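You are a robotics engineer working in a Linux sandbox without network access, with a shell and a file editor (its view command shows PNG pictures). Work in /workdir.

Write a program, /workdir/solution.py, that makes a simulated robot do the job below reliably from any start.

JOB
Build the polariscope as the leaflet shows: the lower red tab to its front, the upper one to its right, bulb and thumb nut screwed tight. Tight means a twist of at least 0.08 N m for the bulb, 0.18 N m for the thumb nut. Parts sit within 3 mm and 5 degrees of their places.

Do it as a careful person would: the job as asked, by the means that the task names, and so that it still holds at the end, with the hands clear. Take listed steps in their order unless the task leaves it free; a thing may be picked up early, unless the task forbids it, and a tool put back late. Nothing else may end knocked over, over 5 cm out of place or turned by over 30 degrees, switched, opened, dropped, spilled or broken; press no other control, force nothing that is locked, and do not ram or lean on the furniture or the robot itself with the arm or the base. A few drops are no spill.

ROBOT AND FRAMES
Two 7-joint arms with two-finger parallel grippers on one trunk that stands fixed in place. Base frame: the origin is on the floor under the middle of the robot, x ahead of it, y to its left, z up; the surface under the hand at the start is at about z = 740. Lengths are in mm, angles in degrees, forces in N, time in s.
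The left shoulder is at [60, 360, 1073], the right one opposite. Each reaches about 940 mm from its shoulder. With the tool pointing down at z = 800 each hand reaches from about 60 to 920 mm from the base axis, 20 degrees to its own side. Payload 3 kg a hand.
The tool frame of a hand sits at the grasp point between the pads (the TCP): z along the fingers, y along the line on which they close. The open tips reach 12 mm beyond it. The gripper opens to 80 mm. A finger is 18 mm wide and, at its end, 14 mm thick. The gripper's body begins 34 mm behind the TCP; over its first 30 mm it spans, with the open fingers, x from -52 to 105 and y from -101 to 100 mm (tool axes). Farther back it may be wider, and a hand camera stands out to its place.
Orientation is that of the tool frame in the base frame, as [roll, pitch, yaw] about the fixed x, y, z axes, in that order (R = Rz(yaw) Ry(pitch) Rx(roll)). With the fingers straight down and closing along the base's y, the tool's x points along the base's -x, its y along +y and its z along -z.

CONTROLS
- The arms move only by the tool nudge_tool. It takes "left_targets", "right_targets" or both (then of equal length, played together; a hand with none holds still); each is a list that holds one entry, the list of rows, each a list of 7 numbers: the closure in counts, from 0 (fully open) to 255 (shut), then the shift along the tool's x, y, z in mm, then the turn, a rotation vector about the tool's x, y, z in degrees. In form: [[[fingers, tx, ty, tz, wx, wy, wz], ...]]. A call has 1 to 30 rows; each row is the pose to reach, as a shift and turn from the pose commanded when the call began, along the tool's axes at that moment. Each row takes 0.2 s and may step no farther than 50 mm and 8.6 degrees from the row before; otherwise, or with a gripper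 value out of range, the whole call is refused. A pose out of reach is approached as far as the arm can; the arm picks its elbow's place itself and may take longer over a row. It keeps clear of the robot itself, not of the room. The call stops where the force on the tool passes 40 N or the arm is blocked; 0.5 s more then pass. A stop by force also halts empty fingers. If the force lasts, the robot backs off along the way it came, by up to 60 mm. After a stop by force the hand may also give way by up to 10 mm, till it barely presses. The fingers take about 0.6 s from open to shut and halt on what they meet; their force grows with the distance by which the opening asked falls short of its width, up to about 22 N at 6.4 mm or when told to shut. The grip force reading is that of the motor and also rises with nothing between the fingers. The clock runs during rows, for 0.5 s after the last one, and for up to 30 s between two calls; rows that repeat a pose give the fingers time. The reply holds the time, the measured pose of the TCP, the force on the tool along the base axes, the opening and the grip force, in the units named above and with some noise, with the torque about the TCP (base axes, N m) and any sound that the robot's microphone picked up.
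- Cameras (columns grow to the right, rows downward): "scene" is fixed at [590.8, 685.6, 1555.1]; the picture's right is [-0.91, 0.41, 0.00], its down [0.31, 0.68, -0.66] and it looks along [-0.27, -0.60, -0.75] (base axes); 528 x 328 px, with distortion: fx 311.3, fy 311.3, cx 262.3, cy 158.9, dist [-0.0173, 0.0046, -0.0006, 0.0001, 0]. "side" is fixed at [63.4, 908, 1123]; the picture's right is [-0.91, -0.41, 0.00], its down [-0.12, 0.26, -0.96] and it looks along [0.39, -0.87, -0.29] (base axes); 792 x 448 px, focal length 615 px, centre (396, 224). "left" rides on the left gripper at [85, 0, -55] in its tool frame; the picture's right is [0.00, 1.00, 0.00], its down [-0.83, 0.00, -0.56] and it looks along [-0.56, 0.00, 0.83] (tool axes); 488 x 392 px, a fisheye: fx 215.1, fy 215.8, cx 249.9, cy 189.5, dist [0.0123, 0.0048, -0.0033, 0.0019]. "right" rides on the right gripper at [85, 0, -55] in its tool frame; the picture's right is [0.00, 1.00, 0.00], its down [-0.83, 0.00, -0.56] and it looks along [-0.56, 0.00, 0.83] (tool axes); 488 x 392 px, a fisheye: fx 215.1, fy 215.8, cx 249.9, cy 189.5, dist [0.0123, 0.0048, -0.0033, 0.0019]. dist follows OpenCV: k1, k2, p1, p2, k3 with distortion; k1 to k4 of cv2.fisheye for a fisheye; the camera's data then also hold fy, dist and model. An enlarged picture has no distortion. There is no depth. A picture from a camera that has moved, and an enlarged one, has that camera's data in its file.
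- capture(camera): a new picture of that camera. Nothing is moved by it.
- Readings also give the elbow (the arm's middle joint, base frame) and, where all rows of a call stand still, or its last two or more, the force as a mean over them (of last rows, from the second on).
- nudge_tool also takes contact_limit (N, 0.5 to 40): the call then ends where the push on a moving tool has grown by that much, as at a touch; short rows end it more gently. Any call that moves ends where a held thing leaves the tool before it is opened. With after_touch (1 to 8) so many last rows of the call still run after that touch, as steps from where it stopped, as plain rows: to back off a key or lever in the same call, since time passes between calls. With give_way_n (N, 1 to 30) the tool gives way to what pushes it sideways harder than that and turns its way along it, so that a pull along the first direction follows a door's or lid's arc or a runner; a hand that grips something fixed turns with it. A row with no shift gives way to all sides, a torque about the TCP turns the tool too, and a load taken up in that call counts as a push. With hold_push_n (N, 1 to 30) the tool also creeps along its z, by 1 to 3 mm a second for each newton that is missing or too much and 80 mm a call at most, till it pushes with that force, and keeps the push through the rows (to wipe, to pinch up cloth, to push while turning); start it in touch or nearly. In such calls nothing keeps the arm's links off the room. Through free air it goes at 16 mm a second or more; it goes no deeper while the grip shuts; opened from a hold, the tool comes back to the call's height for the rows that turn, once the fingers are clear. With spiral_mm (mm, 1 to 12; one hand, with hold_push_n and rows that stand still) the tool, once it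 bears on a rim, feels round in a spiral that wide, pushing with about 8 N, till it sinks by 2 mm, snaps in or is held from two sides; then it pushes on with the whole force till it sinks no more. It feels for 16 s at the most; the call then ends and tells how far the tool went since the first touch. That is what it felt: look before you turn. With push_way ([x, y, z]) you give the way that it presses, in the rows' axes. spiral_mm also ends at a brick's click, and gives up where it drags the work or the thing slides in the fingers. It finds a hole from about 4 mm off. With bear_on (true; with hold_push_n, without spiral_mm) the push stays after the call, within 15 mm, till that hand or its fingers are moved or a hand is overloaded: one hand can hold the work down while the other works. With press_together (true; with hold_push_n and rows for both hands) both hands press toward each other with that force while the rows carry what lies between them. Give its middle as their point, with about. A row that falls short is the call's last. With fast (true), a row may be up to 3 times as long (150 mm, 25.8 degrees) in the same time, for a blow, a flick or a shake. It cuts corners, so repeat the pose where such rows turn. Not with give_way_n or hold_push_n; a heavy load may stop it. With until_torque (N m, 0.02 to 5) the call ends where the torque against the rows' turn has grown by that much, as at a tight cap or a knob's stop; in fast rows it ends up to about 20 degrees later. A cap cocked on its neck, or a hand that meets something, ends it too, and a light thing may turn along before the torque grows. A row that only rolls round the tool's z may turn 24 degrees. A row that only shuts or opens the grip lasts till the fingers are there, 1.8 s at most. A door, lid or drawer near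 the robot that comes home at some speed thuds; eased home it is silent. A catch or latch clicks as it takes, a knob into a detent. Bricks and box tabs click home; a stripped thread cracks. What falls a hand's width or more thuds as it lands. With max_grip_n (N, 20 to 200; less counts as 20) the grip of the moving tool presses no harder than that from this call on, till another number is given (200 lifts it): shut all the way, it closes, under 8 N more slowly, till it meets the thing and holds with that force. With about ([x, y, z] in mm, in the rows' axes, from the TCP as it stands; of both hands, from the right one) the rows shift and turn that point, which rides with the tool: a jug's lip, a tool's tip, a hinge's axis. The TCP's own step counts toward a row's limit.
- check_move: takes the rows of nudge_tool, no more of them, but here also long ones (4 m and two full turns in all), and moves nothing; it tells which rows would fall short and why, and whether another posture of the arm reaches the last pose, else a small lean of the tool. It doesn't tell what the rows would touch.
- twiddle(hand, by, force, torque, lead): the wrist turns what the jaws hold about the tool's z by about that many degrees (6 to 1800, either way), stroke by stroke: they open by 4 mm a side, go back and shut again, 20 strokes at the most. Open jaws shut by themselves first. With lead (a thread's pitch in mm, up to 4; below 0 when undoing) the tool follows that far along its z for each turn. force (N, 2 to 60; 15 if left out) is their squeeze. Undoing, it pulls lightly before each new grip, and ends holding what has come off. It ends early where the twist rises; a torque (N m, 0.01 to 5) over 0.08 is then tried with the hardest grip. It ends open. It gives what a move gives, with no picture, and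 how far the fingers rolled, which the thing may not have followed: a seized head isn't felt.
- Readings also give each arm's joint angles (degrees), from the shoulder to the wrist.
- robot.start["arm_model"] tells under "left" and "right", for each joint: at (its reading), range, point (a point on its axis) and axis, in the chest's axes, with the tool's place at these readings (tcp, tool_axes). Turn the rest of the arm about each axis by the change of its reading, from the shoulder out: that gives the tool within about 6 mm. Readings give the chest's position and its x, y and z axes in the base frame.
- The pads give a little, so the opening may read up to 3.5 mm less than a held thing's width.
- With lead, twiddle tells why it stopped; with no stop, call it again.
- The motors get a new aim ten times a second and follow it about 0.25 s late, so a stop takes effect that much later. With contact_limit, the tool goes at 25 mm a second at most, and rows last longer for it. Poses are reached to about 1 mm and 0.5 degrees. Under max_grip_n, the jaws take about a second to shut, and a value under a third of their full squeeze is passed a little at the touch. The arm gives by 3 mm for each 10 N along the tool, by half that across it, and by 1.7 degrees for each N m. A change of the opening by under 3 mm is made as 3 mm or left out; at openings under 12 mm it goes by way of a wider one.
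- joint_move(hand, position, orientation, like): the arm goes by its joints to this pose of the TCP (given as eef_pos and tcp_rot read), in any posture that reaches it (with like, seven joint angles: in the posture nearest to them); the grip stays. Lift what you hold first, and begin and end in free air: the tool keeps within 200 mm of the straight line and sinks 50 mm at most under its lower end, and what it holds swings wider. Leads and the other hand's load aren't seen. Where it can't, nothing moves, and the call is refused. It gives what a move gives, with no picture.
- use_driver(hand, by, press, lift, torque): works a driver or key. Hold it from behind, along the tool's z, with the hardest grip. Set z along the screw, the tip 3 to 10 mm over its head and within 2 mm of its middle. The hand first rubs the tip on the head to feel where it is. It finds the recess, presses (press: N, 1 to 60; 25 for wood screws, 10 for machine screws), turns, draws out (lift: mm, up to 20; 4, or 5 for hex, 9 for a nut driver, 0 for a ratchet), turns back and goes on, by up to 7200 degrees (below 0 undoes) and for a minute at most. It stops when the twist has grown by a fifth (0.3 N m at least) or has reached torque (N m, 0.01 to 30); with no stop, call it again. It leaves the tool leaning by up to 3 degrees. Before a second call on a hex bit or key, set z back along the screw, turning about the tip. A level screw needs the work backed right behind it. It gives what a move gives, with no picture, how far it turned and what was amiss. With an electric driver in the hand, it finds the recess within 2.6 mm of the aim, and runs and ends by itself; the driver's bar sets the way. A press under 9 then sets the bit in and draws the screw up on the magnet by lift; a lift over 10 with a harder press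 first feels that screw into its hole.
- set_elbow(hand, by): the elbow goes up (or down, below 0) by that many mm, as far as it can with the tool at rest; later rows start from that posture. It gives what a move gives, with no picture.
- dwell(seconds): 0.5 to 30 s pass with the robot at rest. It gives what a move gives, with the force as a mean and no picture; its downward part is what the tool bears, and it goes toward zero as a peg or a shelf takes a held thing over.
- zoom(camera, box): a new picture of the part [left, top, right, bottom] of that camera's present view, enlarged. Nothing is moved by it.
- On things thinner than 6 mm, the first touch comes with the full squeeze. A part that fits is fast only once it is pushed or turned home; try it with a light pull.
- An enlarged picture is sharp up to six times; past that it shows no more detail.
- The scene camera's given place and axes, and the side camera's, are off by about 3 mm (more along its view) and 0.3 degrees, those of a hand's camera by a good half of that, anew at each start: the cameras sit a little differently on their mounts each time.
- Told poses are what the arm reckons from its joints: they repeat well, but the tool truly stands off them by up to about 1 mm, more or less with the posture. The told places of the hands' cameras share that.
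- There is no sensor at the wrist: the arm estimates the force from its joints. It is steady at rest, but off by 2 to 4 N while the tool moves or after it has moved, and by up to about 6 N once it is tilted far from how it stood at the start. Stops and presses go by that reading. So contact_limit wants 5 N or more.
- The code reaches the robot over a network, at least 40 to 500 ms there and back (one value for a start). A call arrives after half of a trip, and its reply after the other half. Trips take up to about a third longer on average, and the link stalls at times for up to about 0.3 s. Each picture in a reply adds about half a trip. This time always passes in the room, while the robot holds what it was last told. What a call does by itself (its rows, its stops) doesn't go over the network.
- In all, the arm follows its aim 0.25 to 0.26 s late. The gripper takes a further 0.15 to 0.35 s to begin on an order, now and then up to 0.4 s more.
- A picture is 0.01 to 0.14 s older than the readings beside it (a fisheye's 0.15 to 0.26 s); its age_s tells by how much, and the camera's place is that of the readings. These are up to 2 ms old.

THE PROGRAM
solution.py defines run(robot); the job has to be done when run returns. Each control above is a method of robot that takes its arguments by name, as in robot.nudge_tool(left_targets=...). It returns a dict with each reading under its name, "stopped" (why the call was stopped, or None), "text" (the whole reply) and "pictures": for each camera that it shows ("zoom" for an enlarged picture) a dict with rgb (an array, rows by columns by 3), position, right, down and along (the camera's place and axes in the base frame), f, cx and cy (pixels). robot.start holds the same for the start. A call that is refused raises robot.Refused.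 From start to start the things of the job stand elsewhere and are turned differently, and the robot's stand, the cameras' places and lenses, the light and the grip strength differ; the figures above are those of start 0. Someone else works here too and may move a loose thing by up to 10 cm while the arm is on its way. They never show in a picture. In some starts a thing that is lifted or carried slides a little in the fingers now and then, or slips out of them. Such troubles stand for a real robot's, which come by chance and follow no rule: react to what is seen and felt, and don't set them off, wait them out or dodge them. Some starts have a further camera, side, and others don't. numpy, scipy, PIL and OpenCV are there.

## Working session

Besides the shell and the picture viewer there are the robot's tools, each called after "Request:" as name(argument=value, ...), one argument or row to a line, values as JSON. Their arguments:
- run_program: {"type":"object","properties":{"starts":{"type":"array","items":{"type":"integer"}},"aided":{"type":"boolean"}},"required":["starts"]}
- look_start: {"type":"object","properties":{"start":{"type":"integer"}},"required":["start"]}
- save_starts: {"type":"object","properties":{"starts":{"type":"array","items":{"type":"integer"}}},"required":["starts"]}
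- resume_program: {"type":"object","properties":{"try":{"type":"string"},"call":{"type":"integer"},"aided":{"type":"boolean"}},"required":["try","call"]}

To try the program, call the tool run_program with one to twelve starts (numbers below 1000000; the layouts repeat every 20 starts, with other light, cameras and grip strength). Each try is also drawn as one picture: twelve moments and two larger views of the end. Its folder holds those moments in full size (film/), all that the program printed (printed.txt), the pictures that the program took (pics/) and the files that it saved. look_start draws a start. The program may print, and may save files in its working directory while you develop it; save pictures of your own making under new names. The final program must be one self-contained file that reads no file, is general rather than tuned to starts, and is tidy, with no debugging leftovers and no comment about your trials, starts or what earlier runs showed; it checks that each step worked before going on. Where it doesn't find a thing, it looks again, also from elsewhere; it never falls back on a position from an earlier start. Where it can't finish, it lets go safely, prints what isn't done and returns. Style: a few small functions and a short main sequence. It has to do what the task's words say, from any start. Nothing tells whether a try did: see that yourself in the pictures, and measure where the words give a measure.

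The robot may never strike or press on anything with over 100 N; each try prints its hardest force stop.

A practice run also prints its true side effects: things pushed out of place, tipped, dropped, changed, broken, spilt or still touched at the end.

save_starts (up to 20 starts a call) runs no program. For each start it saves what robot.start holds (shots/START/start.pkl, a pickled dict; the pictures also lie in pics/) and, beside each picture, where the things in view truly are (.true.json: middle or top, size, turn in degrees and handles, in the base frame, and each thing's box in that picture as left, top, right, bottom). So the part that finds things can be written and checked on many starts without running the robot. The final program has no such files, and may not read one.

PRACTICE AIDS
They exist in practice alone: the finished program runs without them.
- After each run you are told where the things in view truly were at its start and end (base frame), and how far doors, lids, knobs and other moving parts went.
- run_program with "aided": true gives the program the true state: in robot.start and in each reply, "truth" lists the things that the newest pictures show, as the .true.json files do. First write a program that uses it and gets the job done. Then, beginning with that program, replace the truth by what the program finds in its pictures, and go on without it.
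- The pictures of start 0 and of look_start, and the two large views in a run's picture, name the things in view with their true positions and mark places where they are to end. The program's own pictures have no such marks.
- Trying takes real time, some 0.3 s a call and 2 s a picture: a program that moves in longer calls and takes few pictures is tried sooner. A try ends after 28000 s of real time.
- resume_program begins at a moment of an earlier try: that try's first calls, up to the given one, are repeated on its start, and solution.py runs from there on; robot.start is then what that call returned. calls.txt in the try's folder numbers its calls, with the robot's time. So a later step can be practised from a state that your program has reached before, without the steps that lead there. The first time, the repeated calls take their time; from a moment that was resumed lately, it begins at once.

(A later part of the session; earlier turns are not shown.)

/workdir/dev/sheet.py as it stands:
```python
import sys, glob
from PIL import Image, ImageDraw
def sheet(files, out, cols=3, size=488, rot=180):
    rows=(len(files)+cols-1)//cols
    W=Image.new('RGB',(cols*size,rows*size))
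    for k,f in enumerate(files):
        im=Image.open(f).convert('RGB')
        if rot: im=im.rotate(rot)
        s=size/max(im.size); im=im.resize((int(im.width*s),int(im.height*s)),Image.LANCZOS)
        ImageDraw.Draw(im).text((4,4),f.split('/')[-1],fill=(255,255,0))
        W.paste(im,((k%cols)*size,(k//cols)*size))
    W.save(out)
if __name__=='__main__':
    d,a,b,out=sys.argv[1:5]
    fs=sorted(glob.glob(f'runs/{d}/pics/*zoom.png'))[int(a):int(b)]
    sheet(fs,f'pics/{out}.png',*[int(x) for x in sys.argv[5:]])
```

View /workdir/pics/a.png

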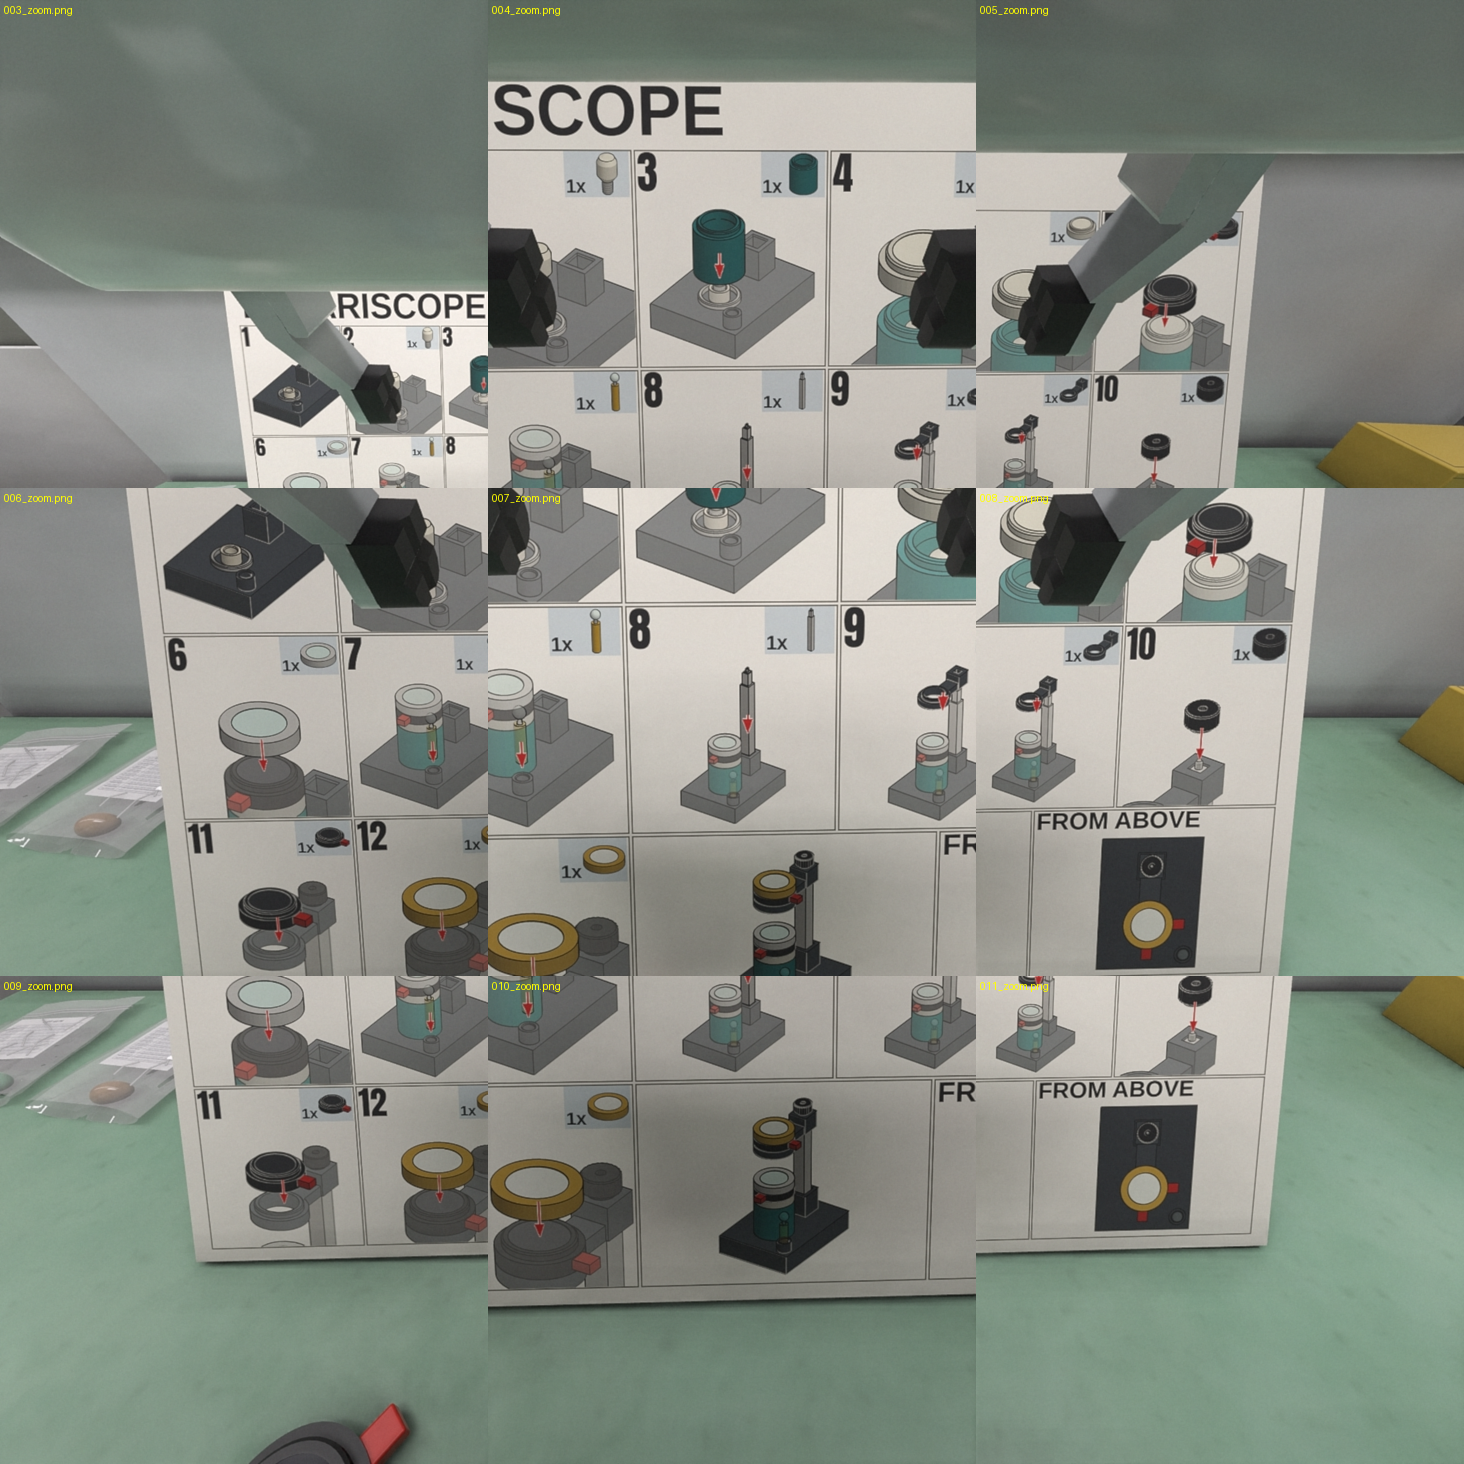

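View /workdir/pics/b.png

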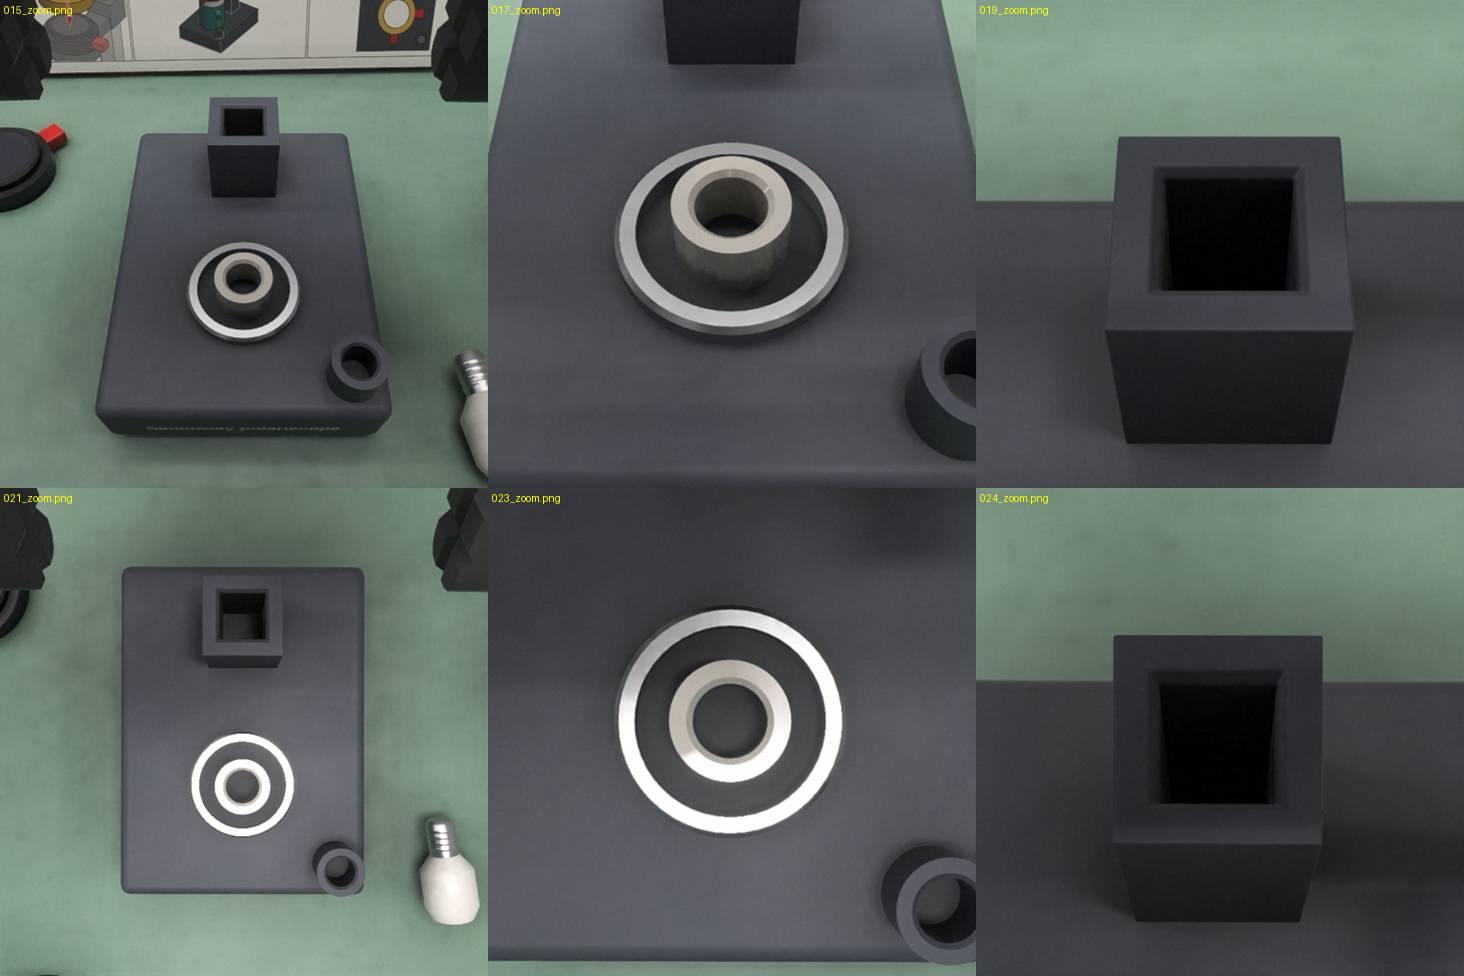

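View /workdir/pics/c.png

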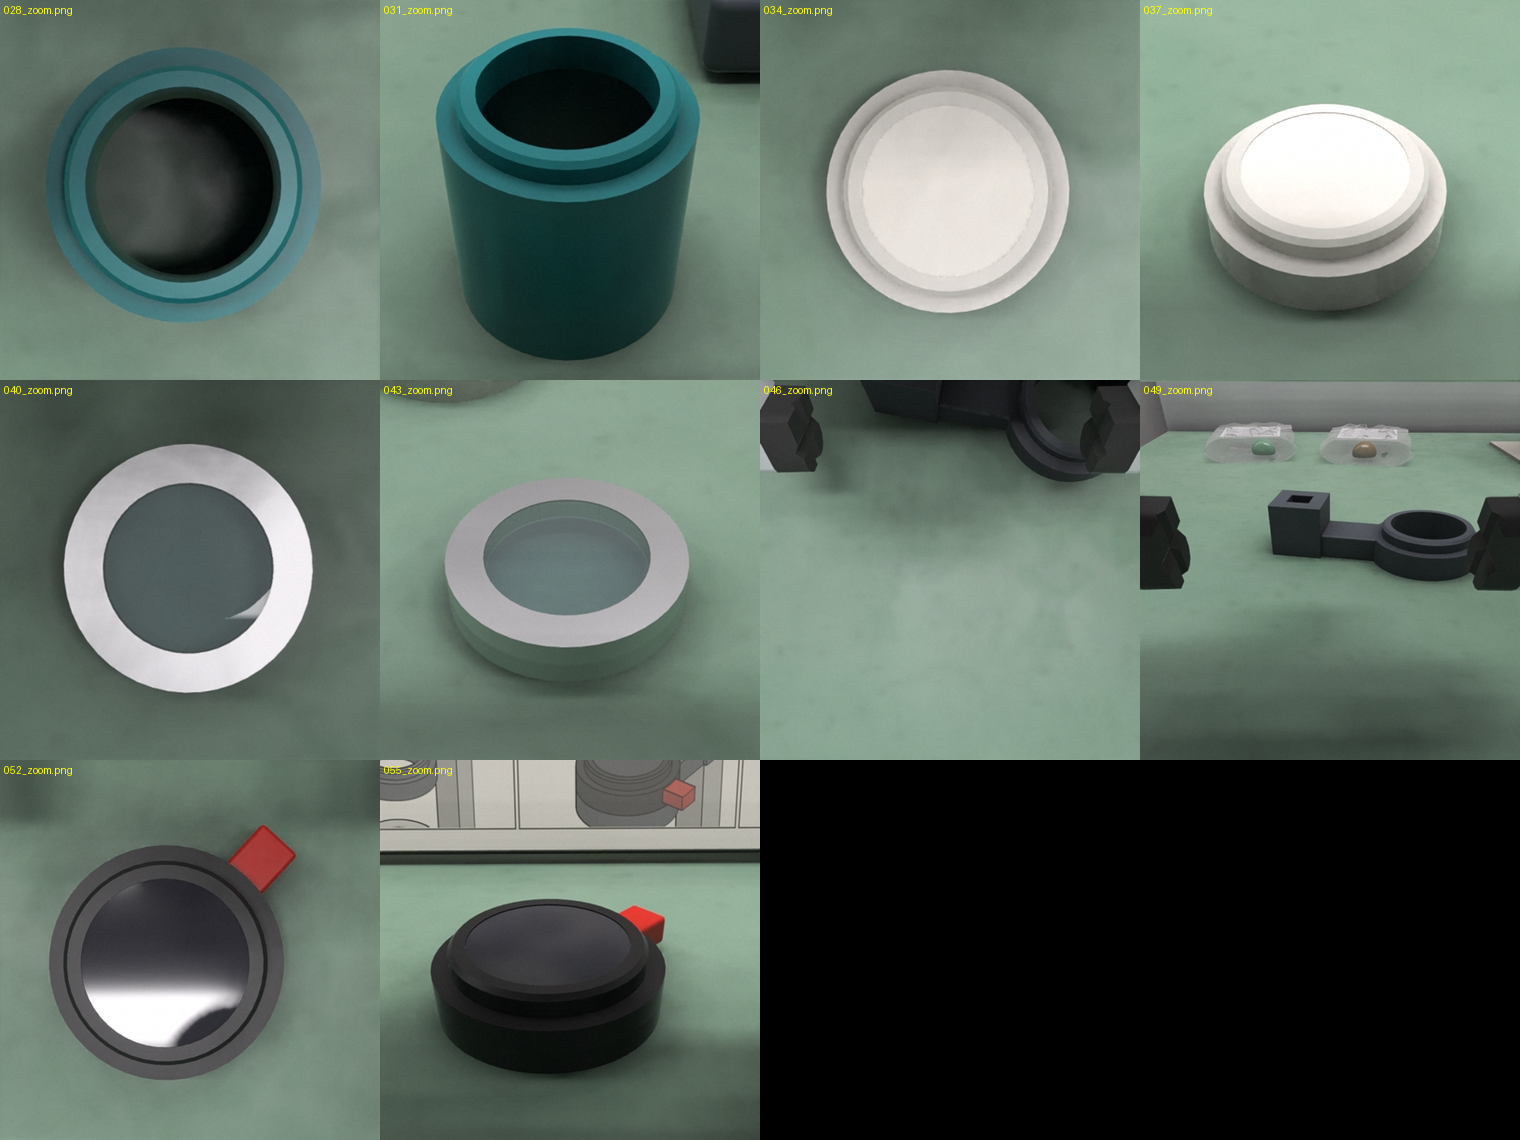

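```bash
cd /workdir; python3 dev/sheet.py 003_start0 25 37 c 4 380
```

```text
(no output)
```

View /workdir/pics/c.png

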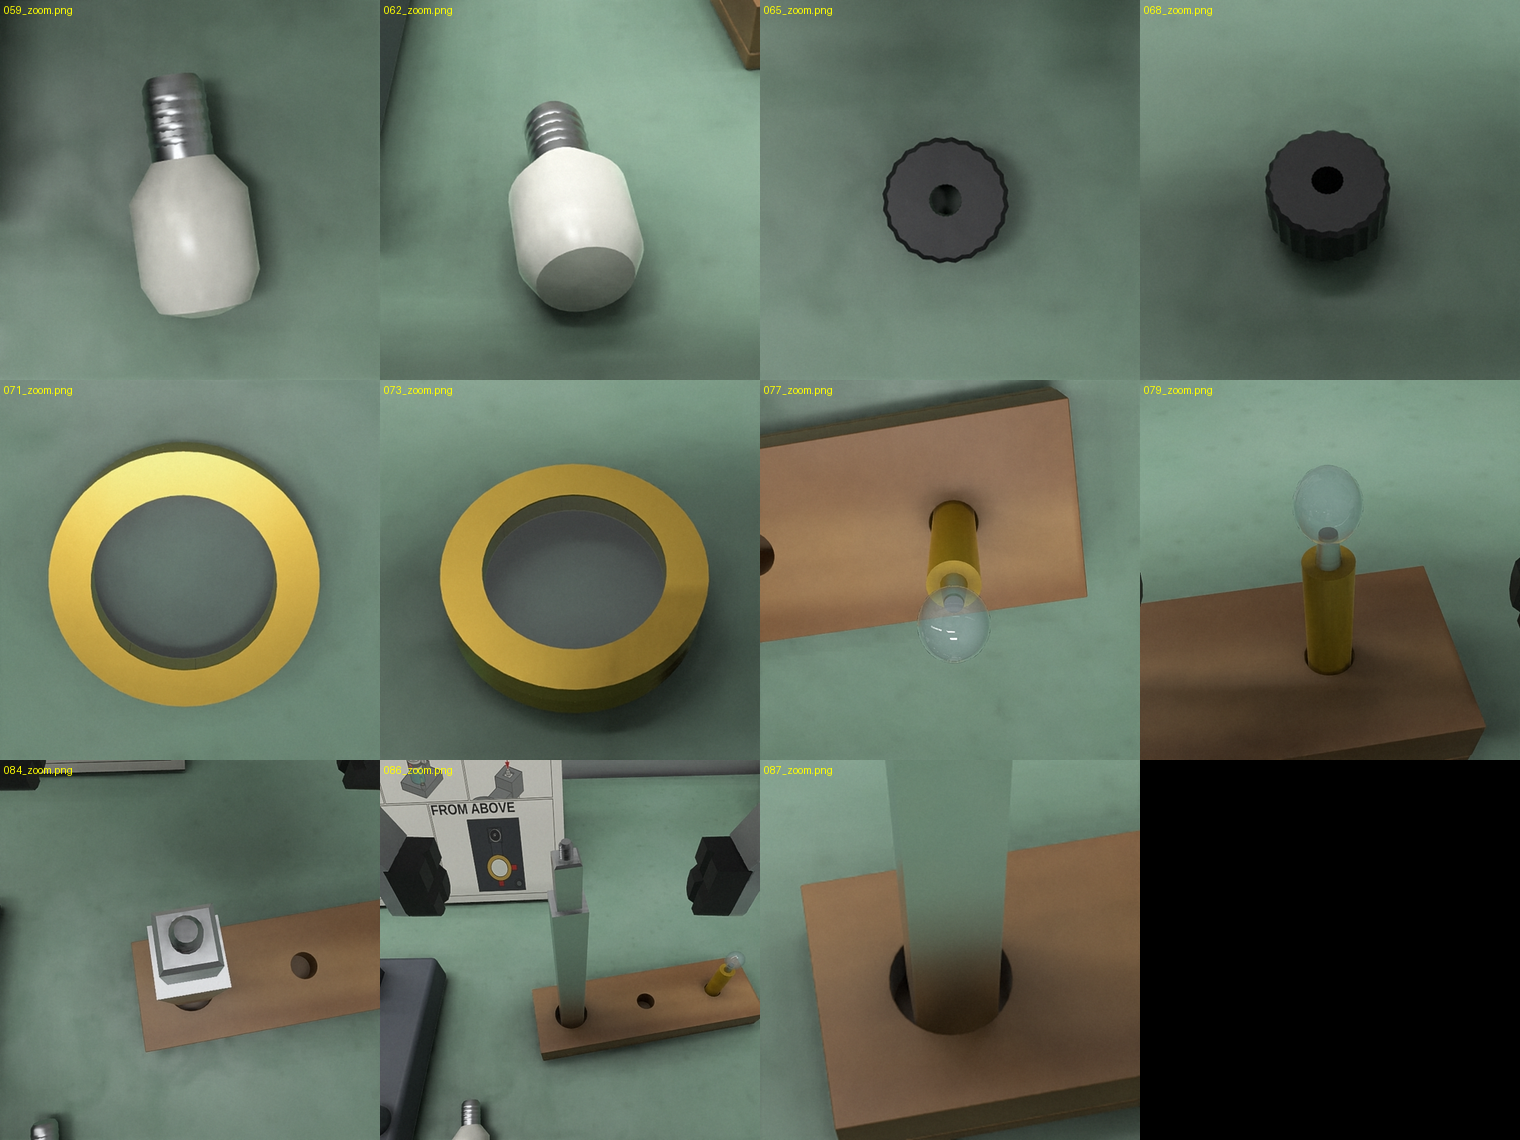

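View /workdir/runs/003_start0/film.png

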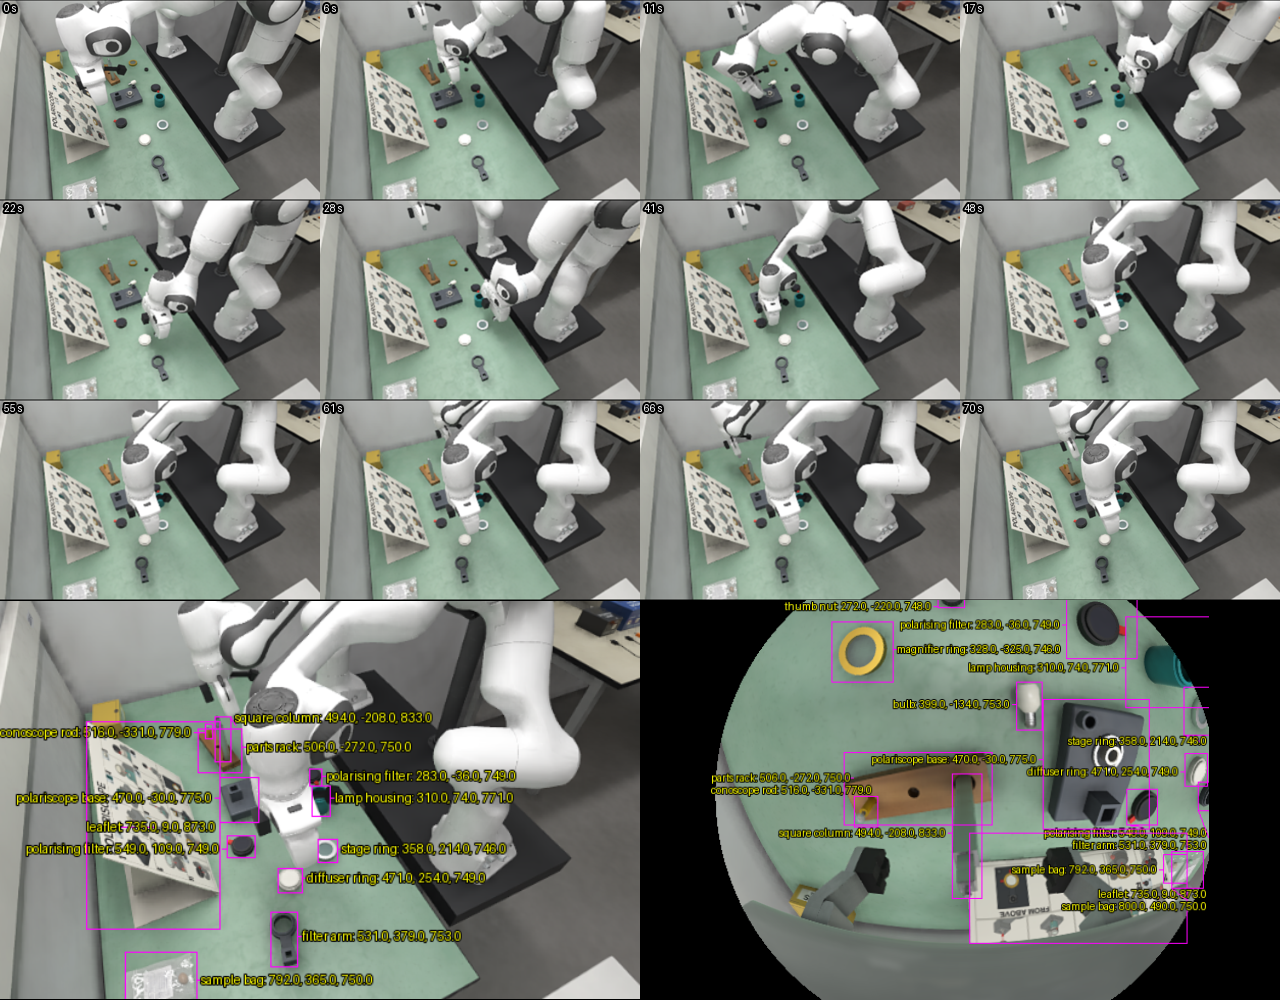

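```bash
cd /workdir; cat > dev/meas.py <<'EOF'
import numpy as np, cv2, json
from scipy.optimize import least_squares
from scipy.ndimage import map_coordinates
from scipy.spatial.transform import Rotation as Rot
def load(path):
    c=json.load(open(path.replace('.png','.json')))
    c={k:(np.array(v,float) if isinstance(v,list) else v) for k,v in c.items()}
    c['rgb']=cv2.imread(path)[...,::-1].copy()
    return c
def proj(c,P):
    d=np.asarray(P,float)-c['position']
    return np.stack([c['cx']+c['f']*(d@c['right'])/(d@c['along']),c['cy']+c['f']*(d@c['down'])/(d@c['along'])],-1)
def ray(c,u,v):
    return c['along']+c['right']*(u-c['cx'])/c['f']+c['down']*(v-c['cy'])/c['f']
def onz(c,u,v,z):
    r=ray(c,u,v); return c['position']+r*(z-c['position'][2])/r[2]
def ortho(c,centre,half,z,n=600):
    s=(np.arange(n)+.5)/n*2*half-half
    X,Y=np.meshgrid(centre[0]-s,centre[1]-s,indexing='ij')
    uv=proj(c,np.stack([X,Y,np.full_like(X,z)],-1)).astype(np.float32)
    return cv2.remap(c['rgb'],uv[...,0],uv[...,1],cv2.INTER_CUBIC)
def radial(c,centre,z,rmax,a0=0,a1=360):
    r=np.arange(0,rmax,.05); a=np.radians(np.arange(a0,a1,1.))
    P=np.stack([centre[0]+r[None]*np.cos(a)[:,None],centre[1]+r[None]*np.sin(a)[:,None],np.full((len(a),len(r)),z)],-1)
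    uv=proj(c,P).astype(np.float32)
    return r,cv2.remap(c['rgb'],uv[...,0],uv[...,1],cv2.INTER_CUBIC)
EOF
python3 - <<'EOF'
import sys; sys.path.insert(0,'dev')
from meas import *
d='runs/003_start0/pics/'
def tri(obs):
    A=np.zeros((3,3));b=np.zeros(3)
    for c,(u,v) in obs:
        r=ray(c,487-u,487-v); r/=np.linalg.norm(r); M=np.eye(3)-np.outer(r,r); A+=M; b+=M@c['position']
    return np.linalg.solve(A,b).round(1)
c15,c17,c19,c21,c23,c24=[load(d+f'0{i}_zoom.png') for i in (15,17,19,21,23,24)]
for c in (c15,c17,c19,c21,c23,c24): print(c['position'],c['f'])
print('socket corners',tri([(c19,(1119-976,137)),(c24,(1114-976,636-488))]),tri([(c19,(1340-976,137)),(c24,(1322-976,636-488))]),tri([(c19,(1106-976,330)),(c24,(1114-976,843-488))]),tri([(c19,(1354-976,330)),(c24,(1322-976,843-488))]))
print('socket foot',tri([(c19,(1126-976,443)),(c24,(1136-976,921-488))]))
print('lamp',tri([(c17,(731-488,204)),(c23,(730-488,721-488))]), 'ring',tri([(c17,(731-488,235)),(c23,(730-488,721-488))]))
print('rod holder',tri([(c15,(360,359)),(c21,(341,871-488))]))
EOF
```

```text
[340.4 -29.6 965. ] 492.8
[348.9 -29.4 916. ] 788.8
[430.6 -30.2 933. ] 1085.6
[ 468.1  -29.1 1005.5] 492.8
[444.  -29.4 945.3] 788.8
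[444.  -29.5 944.8] 871.0
socket corners [539.7 -13.  799.7] [540.3 -47.9 798.9] [506.1 -12.8 797.5] [506.4 -48.1 797. ]
socket foot [506.7 -12.6 756.2]
lamp [446.3 -29.6 786.5] ring [446.4 -29.6 775.1]
rod holder [407.8 -72.6 789.1]
```

```bash
cd /workdir; cat > dev/dimfit.py <<'EOF'
"""dev: fit free dimensions of parts to several pictures"""
import sys; sys.path.insert(0,'dev')
from meas import *
def ring(r,z,x=0,y=0,n=72):
    a=np.linspace(0,2*np.pi,n,endpoint=False)
    return np.stack([x+r*np.cos(a),y+r*np.sin(a),np.full(n,z)],-1),np.stack([-np.sin(a),np.cos(a),0*a],-1)
def seg(a,b,n=12):
    a,b=np.array(a,float),np.array(b,float); t=(np.arange(n)+.5)/n*.8+.1
    return a+t[:,None]*(b-a),np.tile((b-a)/np.linalg.norm(b-a),(n,1))
def rect(x0,x1,y0,y1,z,n=12):
    c=[(x0,y0,z),(x1,y0,z),(x1,y1,z),(x0,y1,z)]
    return [seg(c[i],c[(i+1)%4],n) for i in range(4)]
def cyl(r0,r1,z0,z1,x=0,y=0):
    return lambda P:(P[...,2]>z0+.25)&(P[...,2]<z1-.25)&(np.hypot(P[...,0]-x,P[...,1]-y)<r0+(r1-r0)*(P[...,2]-z0)/(z1-z0)-.25)
def box(x0,x1,y0,y1,z0,z1):
    return lambda P:np.all((P>np.array([x0,y0,z0])+.25)&(P<np.array([x1,y1,z1])-.25),-1)
def search(c,uv,nrm,reach):
    if 'F' not in c: c['F']=cv2.GaussianBlur(np.sqrt(c['rgb'].astype(np.float32)+8)*16,(0,0),.8)
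    s=np.arange(-reach-1,reach+1.01,.5); tan=nrm[:,::-1]*[1,-1]
    prof=0
    for k in (-3,-1.5,0,1.5,3):
        q=(uv[:,None]+s[None,:,None]*nrm[:,None]+k*tan[:,None]).astype(np.float32)
        prof=prof+cv2.remap(c['F'],q[...,0],q[...,1],cv2.INTER_LINEAR,borderMode=cv2.BORDER_REPLICATE)/5
    g=np.linalg.norm(prof[:,2:]-prof[:,:-2],axis=-1); s=s[1:-1]
    peak=(g[:,1:-1]>=g[:,2:])&(g[:,1:-1]>=g[:,:-2])
    sc=np.where(peak,np.minimum(g[:,1:-1],25)*np.exp(-.5*(s[1:-1]/(.6*reach))**2),0)
    i=sc.argmax(1)+1; r=np.arange(len(i)); a,b,cc=g[r,i-1],g[r,i],g[r,i+1]
    return s[i]+.25*(a-cc)/np.minimum(a-2*b+cc,-1e-6),np.where(sc.max(1)>0,b,0)
def fit(views,model,p0,fixed=(),reaches=(10,6,4,3,2,2),out=None,thr=3):
    names=[k for k in p0 if k not in fixed]; x=np.array([p0[k] for k in names],float); x0=x.copy()
    def build(x,c):
        p=dict(p0,**dict(zip(names,x)))
        R=Rot.from_euler('ZYX',[p.get('yaw',0),p.get('pitch',0),p.get('roll',0)],degrees=True).as_matrix(); t=np.array([p['x'],p['y'],p['z']])
        cR=np.array([c['right'],c['down'],c['along']]).T
        cc=dict(c,position=c['position']+cR@np.array([p.get('cu',0),p.get('cv',0),p.get('cw',0)]))
        cR=cR@Rot.from_rotvec([p.get('ru',0),p.get('rv',0),p.get('rw',0)],degrees=True).as_matrix()
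        cc.update(right=cR[:,0],down=cR[:,1],along=cR[:,2])
        eye=R.T@(cc['position']-t)
        E,S=model(p,eye)
        P=np.vstack([e[0] for e in E]);T=np.vstack([e[1] for e in E])
        return cc,P,T,S,eye,R,t
    for reach in reaches:
        obs=[]
        for c in views:
            cc,P,T,S,eye,R,t=build(x,c)
            d=eye-P; d/=np.linalg.norm(d,axis=1)[:,None]
            Q=P[:,None]+d[:,None]*np.geomspace(.6,90,60)[None,:,None]
            vis=~np.any([s(Q).any(1) for s in S],0) if S else np.ones(len(P),bool)
            uv=proj(cc,P@R.T+t); tv=proj(cc,(P+.1*T)@R.T+t)-uv; tv/=np.linalg.norm(tv,axis=1)[:,None]; n=tv[:,::-1]*[1,-1]
            H,W=c['rgb'].shape[:2]
            vis&=(uv[:,0]>5)&(uv[:,1]>5)&(uv[:,0]<W-5)&(uv[:,1]<H-5)
            o,g=search(c,uv,n,reach); ok=vis&(g>thr)
            obs.append((ok,uv+o[:,None]*n,n,np.sqrt(np.minimum(g,20)/20),vis))
        def res(x):
            r=[]
            for c,(ok,q,n,w,_) in zip(views,obs):
                cc,P,T,S,eye,R,t=build(x,c)
                r.append((((proj(cc,P@R.T+t)-q)*n).sum(1)*w)[ok])
            return np.concatenate(r+[(x-x0)*np.array([2 if k in('ru','rv','rw') else .2 for k in names])])
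        s=least_squares(res,x,loss='cauchy',f_scale=max(.4,reach/6)); x=s.x
    sd=np.sqrt(np.diag(np.linalg.pinv(s.jac.T@s.jac)))*.4
    print(' '.join(f'{k}={v:.2f}({e:.2f})' for k,v,e in zip(names,x,sd)),'| med',np.median(abs(s.fun)).round(2))
    if out:
        ims=[]
        for c,(ok,q,n,w,vis) in zip(views,obs):
            cc,P,T,S,eye,R,t=build(x,c); uv=proj(cc,P@R.T+t)
            im=cv2.resize((255*(c['rgb']/255)**.6).astype(np.uint8),None,fx=1.5,fy=1.5,interpolation=cv2.INTER_CUBIC)
            e=abs(((uv-q)*n).sum(1))
            for u,k,v,ee in zip(uv,ok,vis,e):
                if v: cv2.circle(im,tuple(int(a*16) for a in (u+.5)*1.5-.5),18,(0,255,0) if k and ee<.8 else (255,0,0),-1,cv2.LINE_AA,4)
            ims.append(im[::-1,::-1])
        while len(ims)%2: ims.append(ims[0]*0)
        cv2.imwrite(out,np.vstack([np.hstack(ims[i:i+2]) for i in range(0,len(ims),2)])[...,::-1])
    return dict(p0,**dict(zip(names,x)))
EOF
cat > dev/d1.py <<'EOF'
from dimfit import *
d='runs/003_start0/pics/'
V=[load(d+f'0{i}_zoom.png') for i in (15,17,19,21,23,24)]
def base(p,eye):
    s,h,lx,sx=p['s'],p['h'],p['lx'],p['sx']
    E=[ring(p['ro'],p['rz'],lx),ring(p['ri'],p['rz'],lx),ring(p['lo'],p['lz'],lx),ring(p['li'],p['lz'],lx),
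       ring(p['ho'],p['hz'],p['hx'],p['hy'],36),ring(p['hi'],p['hz'],p['hx'],p['hy'],36),ring(p['ho'],p['top'],p['hx'],p['hy'],36)]
    E+=rect(sx-s,sx+s,-s,s,p['sz'])+rect(sx-s,sx+s,-s,s,p['top'])+rect(sx-h,sx+h,-h,h,p['sz']-p['ch'])
    S=[box(sx-s,sx+s,-s,s,0,p['sz']-p['ch']),cyl(p['lo'],p['lo'],0,p['lz'],lx),cyl(p['ho'],p['ho'],0,p['hz'],p['hx'],p['hy'])]
    return E,S
p=dict(x=470,y=-30,z=740,yaw=0,lx=-24,ro=23,ri=19.8,rz=35.5,lo=11.5,li=8.3,lz=46,hx=-62,hy=-43,ho=11,hi=7.5,hz=49,top=30,sx=46,s=16,h=9.3,sz=70,ch=1.5,cu=0,cv=0,cw=0,ru=0,rv=0,rw=0)
p=fit(V,base,p,fixed=('x','y','z','yaw'),reaches=(16,12,8,6,4,3,2,2),out='pics/a.png')
EOF
PYTHONPATH=dev python3 dev/d1.py
```

```text
Traceback (most recent call last):
  File "/workdir/dev/d1.py", line 1, in <module>
    from dimfit import *
  File "/workdir/dev/dimfit.py", line 3, in <module>
    from meas import *
  File "/workdir/dev/meas.py", line 1, in <module>
    import numpy as np, cv2, json
ModuleNotFoundError: No module named 'cv2'
```

View /workdir/pics/a.png

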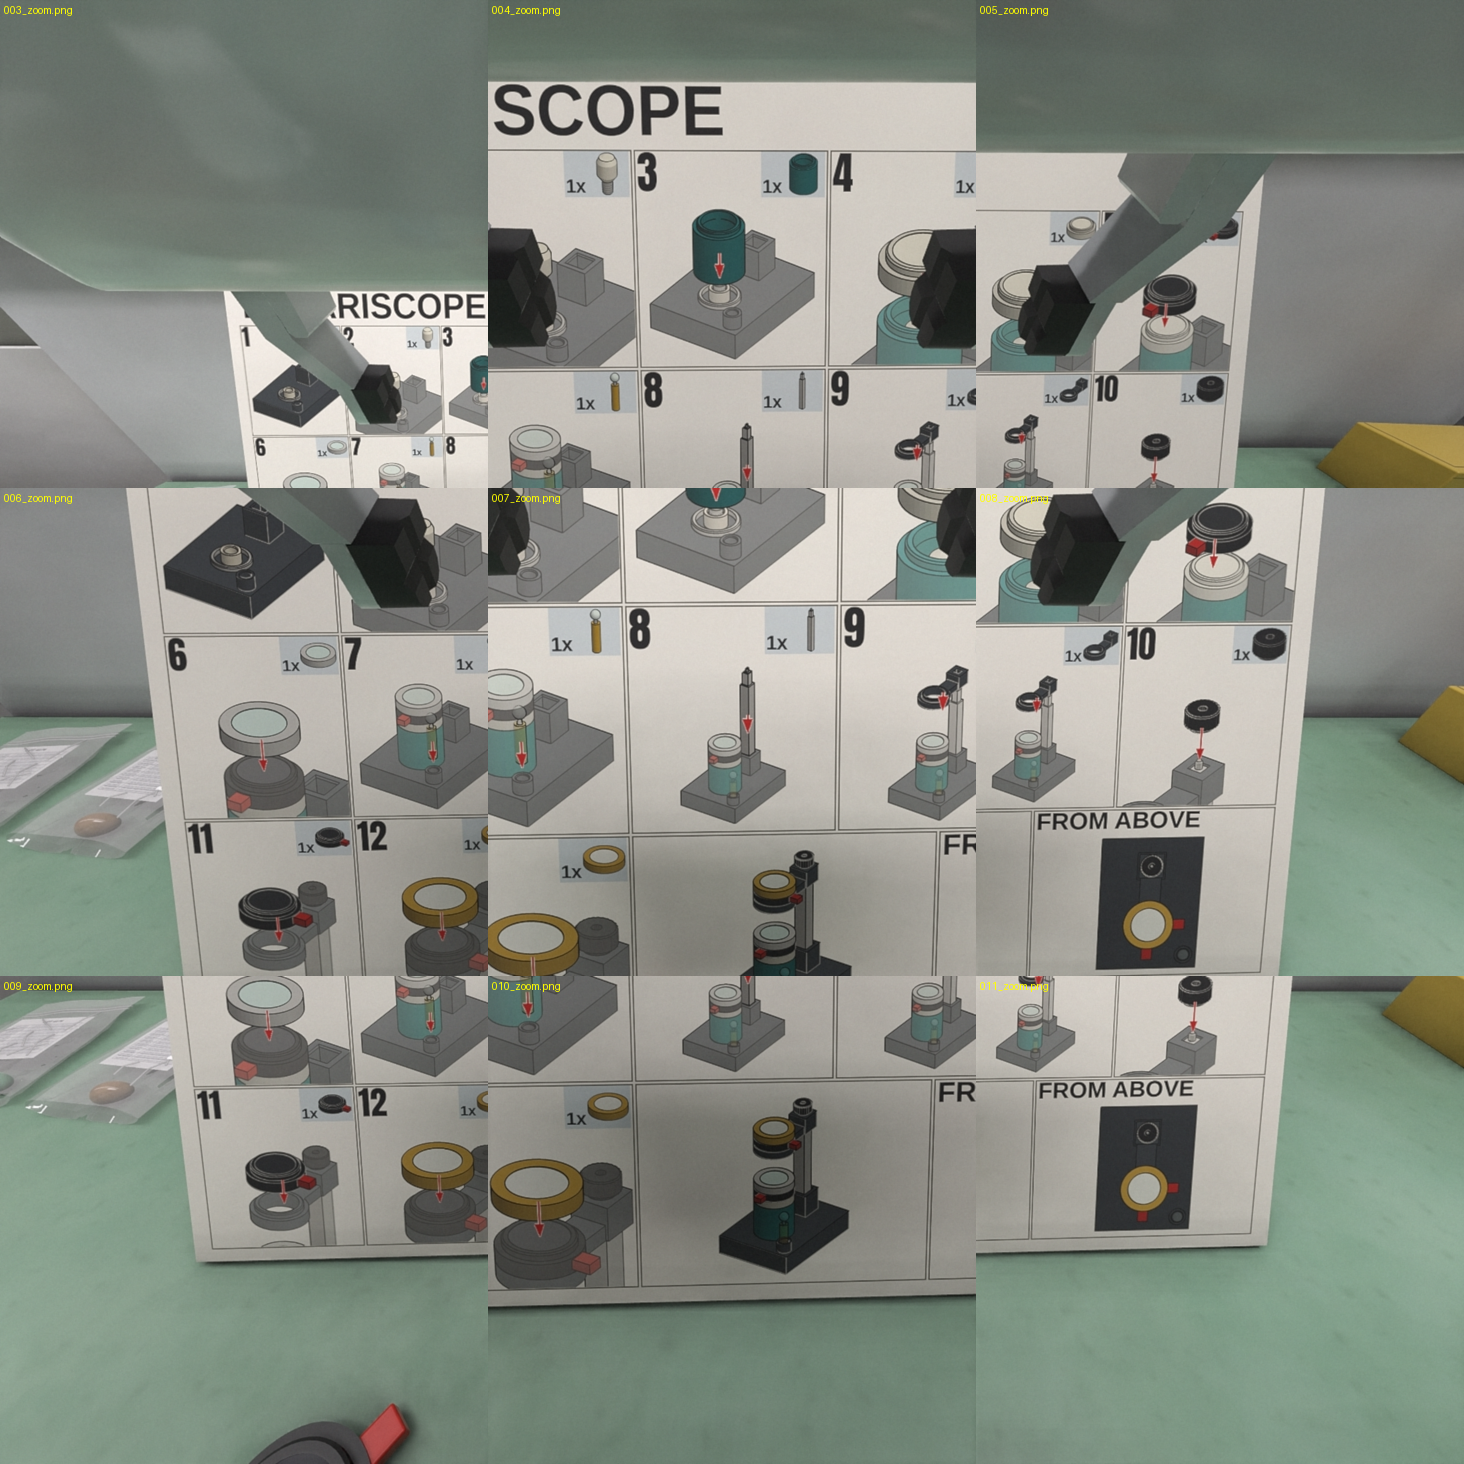

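```bash
cd /workdir; python3 dev/d1.py
```

```text
lx=-27.47(0.15) ro=23.16(0.02) ri=19.70(0.02) rz=36.99(0.06) lo=12.11(0.01) li=7.35(0.01) lz=44.10(0.07) hx=-64.56(0.15) hy=-42.33(0.04) ho=10.44(0.03) hi=6.21(0.03) hz=46.40(0.10) top=32.83(0.11) sx=42.08(0.15) s=16.05(0.02) h=9.32(0.02) sz=67.12(0.11) ch=1.08(0.04) cu=1.53(0.07) cv=-6.73(0.17) cw=5.30(0.08) ru=-1.06(0.02) rv=-0.71(0.02) rw=0.18(0.02) | med 0.4
```

```bash
cd /workdir; cat >> dev/meas.py <<'EOF'
def tri(obs,flip=True):
    A=np.zeros((3,3));b=np.zeros(3)
    for c,(u,v) in obs:
        r=ray(c,487-u,487-v) if flip else ray(c,u,v); r/=np.linalg.norm(r); M=np.eye(3)-np.outer(r,r); A+=M; b+=M@c['position']
    return np.linalg.solve(A,b).round(1)
EOF
python3 - <<'EOF'
import sys; sys.path.insert(0,'dev')
from meas import *
d='runs/003_start0/pics/'
import json
for i in (15,17,19,21,23,24): print(open(d+f'0{i}_zoom.json').read())
c15,c17,c19,c21,c23,c24=[load(d+f'0{i}_zoom.png') for i in (15,17,19,21,23,24)]
print(tri([(c15,(210,97)),(c21,(203,577-488))]),tri([(c15,(277,97)),(c21,(282,577-488))]),tri([(c15,(207,144)),(c21,(203,656-488))]),tri([(c15,(279,144)),(c21,(282,656-488))]))
print(tri([(c15,(210,97)),(c19,(1119-976,137))]),tri([(c15,(207,144)),(c19,(1106-976,330))]))
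print(tri([(c15,(212,197)),(c21,(207,667-488))]))
EOF
```

```text
{"position": [340.4, -29.6, 965.0], "right": [-0.0004, 1.0, 0.0015], "down": [0.8273, -0.0006, 0.5618], "along": [0.5618, 0.0015, -0.8273], "f": 492.8, "cx": 244.6, "cy": 243.7, "age_s": 0.23}
{"position": [348.9, -29.4, 916.0], "right": [0.0006, 1.0, 0.0009], "down": [0.828, -0.001, 0.5607], "along": [0.5607, 0.0004, -0.828], "f": 788.8, "cx": 245.2, "cy": 244.0, "age_s": 0.233}
{"position": [430.6, -30.2, 933.0], "right": [0.0009, 1.0, 0.0015], "down": [0.8292, -0.0015, 0.559], "along": [0.559, 0.0007, -0.8292], "f": 1085.6, "cx": 240.3, "cy": 249.3, "age_s": 0.225}
{"position": [468.1, -29.1, 1005.5], "right": [-0.0018, 1.0, -0.0022], "down": [1.0, 0.0018, 0.0014], "along": [0.0014, -0.0022, -1.0], "f": 492.8, "cx": 242.8, "cy": 242.1, "age_s": 0.241}
{"position": [444.0, -29.4, 945.3], "right": [-0.0023, 1.0, -0.0027], "down": [1.0, 0.0023, 0.0016], "along": [0.0016, -0.0026, -1.0], "f": 788.8, "cx": 243.8, "cy": 244.0, "age_s": 0.233}
{"position": [444.0, -29.5, 944.8], "right": [-0.0021, 1.0, -0.0023], "down": [1.0, 0.0021, 0.0011], "along": [0.0011, -0.0023, -1.0], "f": 871.0, "cx": 245.4, "cy": -234.6, "age_s": 0.246}
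[530.3 -13.4 809.7] [530.4 -45.1 809.5] [498.9 -13.4 809.7] [499.  -45.  809.5]
[534.6 -14.  806.1] [500.2 -14.2 808.2]
[499.6 -12.9 772.3]
```

```bash
cd /workdir; cat > dev/lib0.py <<'EOF'
import numpy as np, cv2, pickle
from scipy.spatial.transform import Rotation as Rot
np.set_printoptions(precision=2, suppress=True)
def rpy(a): return Rot.from_euler('xyz', a, degrees=True).as_matrix()
def down(yaw=0, pitch=0):
    return Rot.from_euler('z', yaw, degrees=True).as_matrix() @ Rot.from_euler('y', pitch, degrees=True).as_matrix() @ np.diag([-1., 1, -1])
def counts(mm): return float(np.clip(255*(1-mm/80), 0, 255))
class Arm:
    def __init__(s, robot, side, g=0):
        s.robot, s.side = robot, side
        s.r = robot.start
        s.p, s.R = s.meas(); s.g = g
    def meas(s):
        return np.array(s.r[s.side+'_eef_pos'], float), rpy(s.r[s.side+'_tcp_rot'])
    def show(s, tag=''):
        k = s.side+'_'
        print(tag, s.r['time'], s.r[k+'eef_pos'], s.r[k+'tcp_rot'], 'F', s.r[k+'wrist_force'], 'T', s.r[k+'ft_torque'], 'open', s.r[k+'opening'], s.r[k+'grip_force'], s.r['stopped'],
              [l for l in s.r['text'].split('\n') if not l.startswith(('left_','right_','chest','time','left joints','right joints'))])
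    def rows(s, rows, **kw):
        s.r = s.robot.nudge_tool(**{s.side+'_targets': [[[float(x) for x in r] for r in rows]]}, **kw)
        return s.r
    def go(s, p=None, R=None, g=None, step=45, astep=8, settle=0, **kw):
        p = s.p if p is None else np.array(p, float); R = s.R if R is None else R
        if g is not None: s.g = g
        while True:
            d = s.R.T @ (p - s.p); w = Rot.from_matrix(s.R.T @ R).as_rotvec(degrees=True)
            n = max(1, int(np.ceil(max(np.linalg.norm(d)/step, np.linalg.norm(w)/astep))))
            m = min(n, 30-settle)
            rows = [[s.g, *(d*i/n), *(w*i/n)] for i in range(1, m+1)]
            s.rows(rows + [rows[-1]]*settle, **kw)
            s.p = s.p + s.R @ (d*m/n); s.R = s.R @ Rot.from_rotvec(w*m/n, degrees=True).as_matrix()
            if s.r['stopped'] or np.linalg.norm(s.meas()[0]-s.p) > 4:
                s.show('resync'); s.p, s.R = s.meas()
                return s.r
            if m == n: return s.r
    def grip(s, g, **kw):
        s.g = g
        return s.rows([[g,0,0,0,0,0,0]]*2, **kw)

CAM_T = np.array([85., 0, -55]); CAM_A = np.array([-0.5622, 0, 0.827])
def fish(cam, P):
    d = np.array(P, float) - cam['position']
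    x, y, z = d @ cam['right'], d @ cam['down'], d @ cam['along']
    r = np.hypot(x, y); th = np.arctan2(r, z); k = cam['dist']
    td = th*(1 + k[0]*th**2 + k[1]*th**4 + k[2]*th**6 + k[3]*th**8)
    return np.array([cam['cx'] + cam['f']*td*x/max(r,1e-9), cam['cy'] + cam['fy']*td*y/max(r,1e-9)])
def look(arm, P, high, back, yaw=0, half=40):
    """tool upright; camera `high` above P and `back` behind it"""
    R = down(yaw)
    tcp = np.array(P) + [0,0,high] + R[:,0]*back - R @ CAM_T
    arm.go(tcp, R, settle=4)
    return zoom_at(arm, P, half)
LENS = dict(f=215.1, fy=215.8, cx=249.9, cy=189.5, dist=[0.0123, 0.0048, -0.0033, 0.0019])
def zoom_at(arm, P, half):
    p, R = arm.meas()
    cam = dict(LENS)
    cam.update(position=p + R @ CAM_T, right=R[:,1], along=R @ CAM_A, down=np.cross(R @ CAM_A, R[:,1]))
    u = fish(cam, P); h = half/np.linalg.norm(P - cam['position'])*cam['f']
    return arm.robot.zoom(camera=arm.side, box=[float(u[0]-h), float(u[1]-h), float(u[0]+h), float(u[1]+h)])
def side_at(robot, P, half, cam):
    d = np.array(P, float) - cam['position']; z = d @ cam['along']
    u = cam['cx'] + cam['f']*(d @ cam['right'])/z; v = cam['cy'] + cam['f']*(d @ cam['down'])/z; h = half*cam['f']/z
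    return robot.zoom(camera='side', box=[float(u-h*1.77), float(v-h), float(u+h*1.77), float(v+h)])
EOF
cat dev/lib0.py > solution.py; cat >> solution.py <<'EOF'

def run(robot):
    side = robot.start['pictures']['side']
    L = Arm(robot, 'left'); R_ = Arm(robot, 'right')
    # the gripper from the side camera
    P = np.array([330., 310, 1000])
    a = np.degrees(np.arctan2(-598, 267))
    for yaw in (a+90, a):
        L.go(P, down(yaw), settle=4); L.show('gripper')
        side_at(robot, P+[0,0,85], 120, side)
    L.grip(255); L.show('shut')
    side_at(robot, P+[0,0,20], 60, side)
    zoom_at(L, L.p, 30)
    L.grip(counts(40)); L.show('40')
    zoom_at(L, L.p, 45)
    L.grip(0); L.go(settle=3); L.show('80')
    zoom_at(L, L.p, 65)
    side_at(robot, P+[0,0,20], 60, side)
    L.go([450, 100, 960], down(0))
    for yaw in (0, -90, 60):
        look(L, np.array([446,-30,780.]), 220, 0, yaw, 60)
        zoom_at(L, np.array([515,-30,800.]), 35)
        look(L, np.array([446,-30,780.]), 220, 130, yaw, 60)
        zoom_at(L, np.array([515,-30,800.]), 35)
        L.show('look')
    L.go([450, 200, 960], down(0))
    for P in ([310,74,771],[471,254,749],[358,214,746],[459,405,753],[549,109,749]):
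        h = 65 if P[1]==405 else 40
        P = np.array(P, float)
        look(L, P, 150, 0, 0, h)
        look(L, P, 130, 120, 0, h)
        look(L, P, 130, 120, -90, h)
        L.go(L.p+[0,0,60])
EOF
```

```text
(no output)
```

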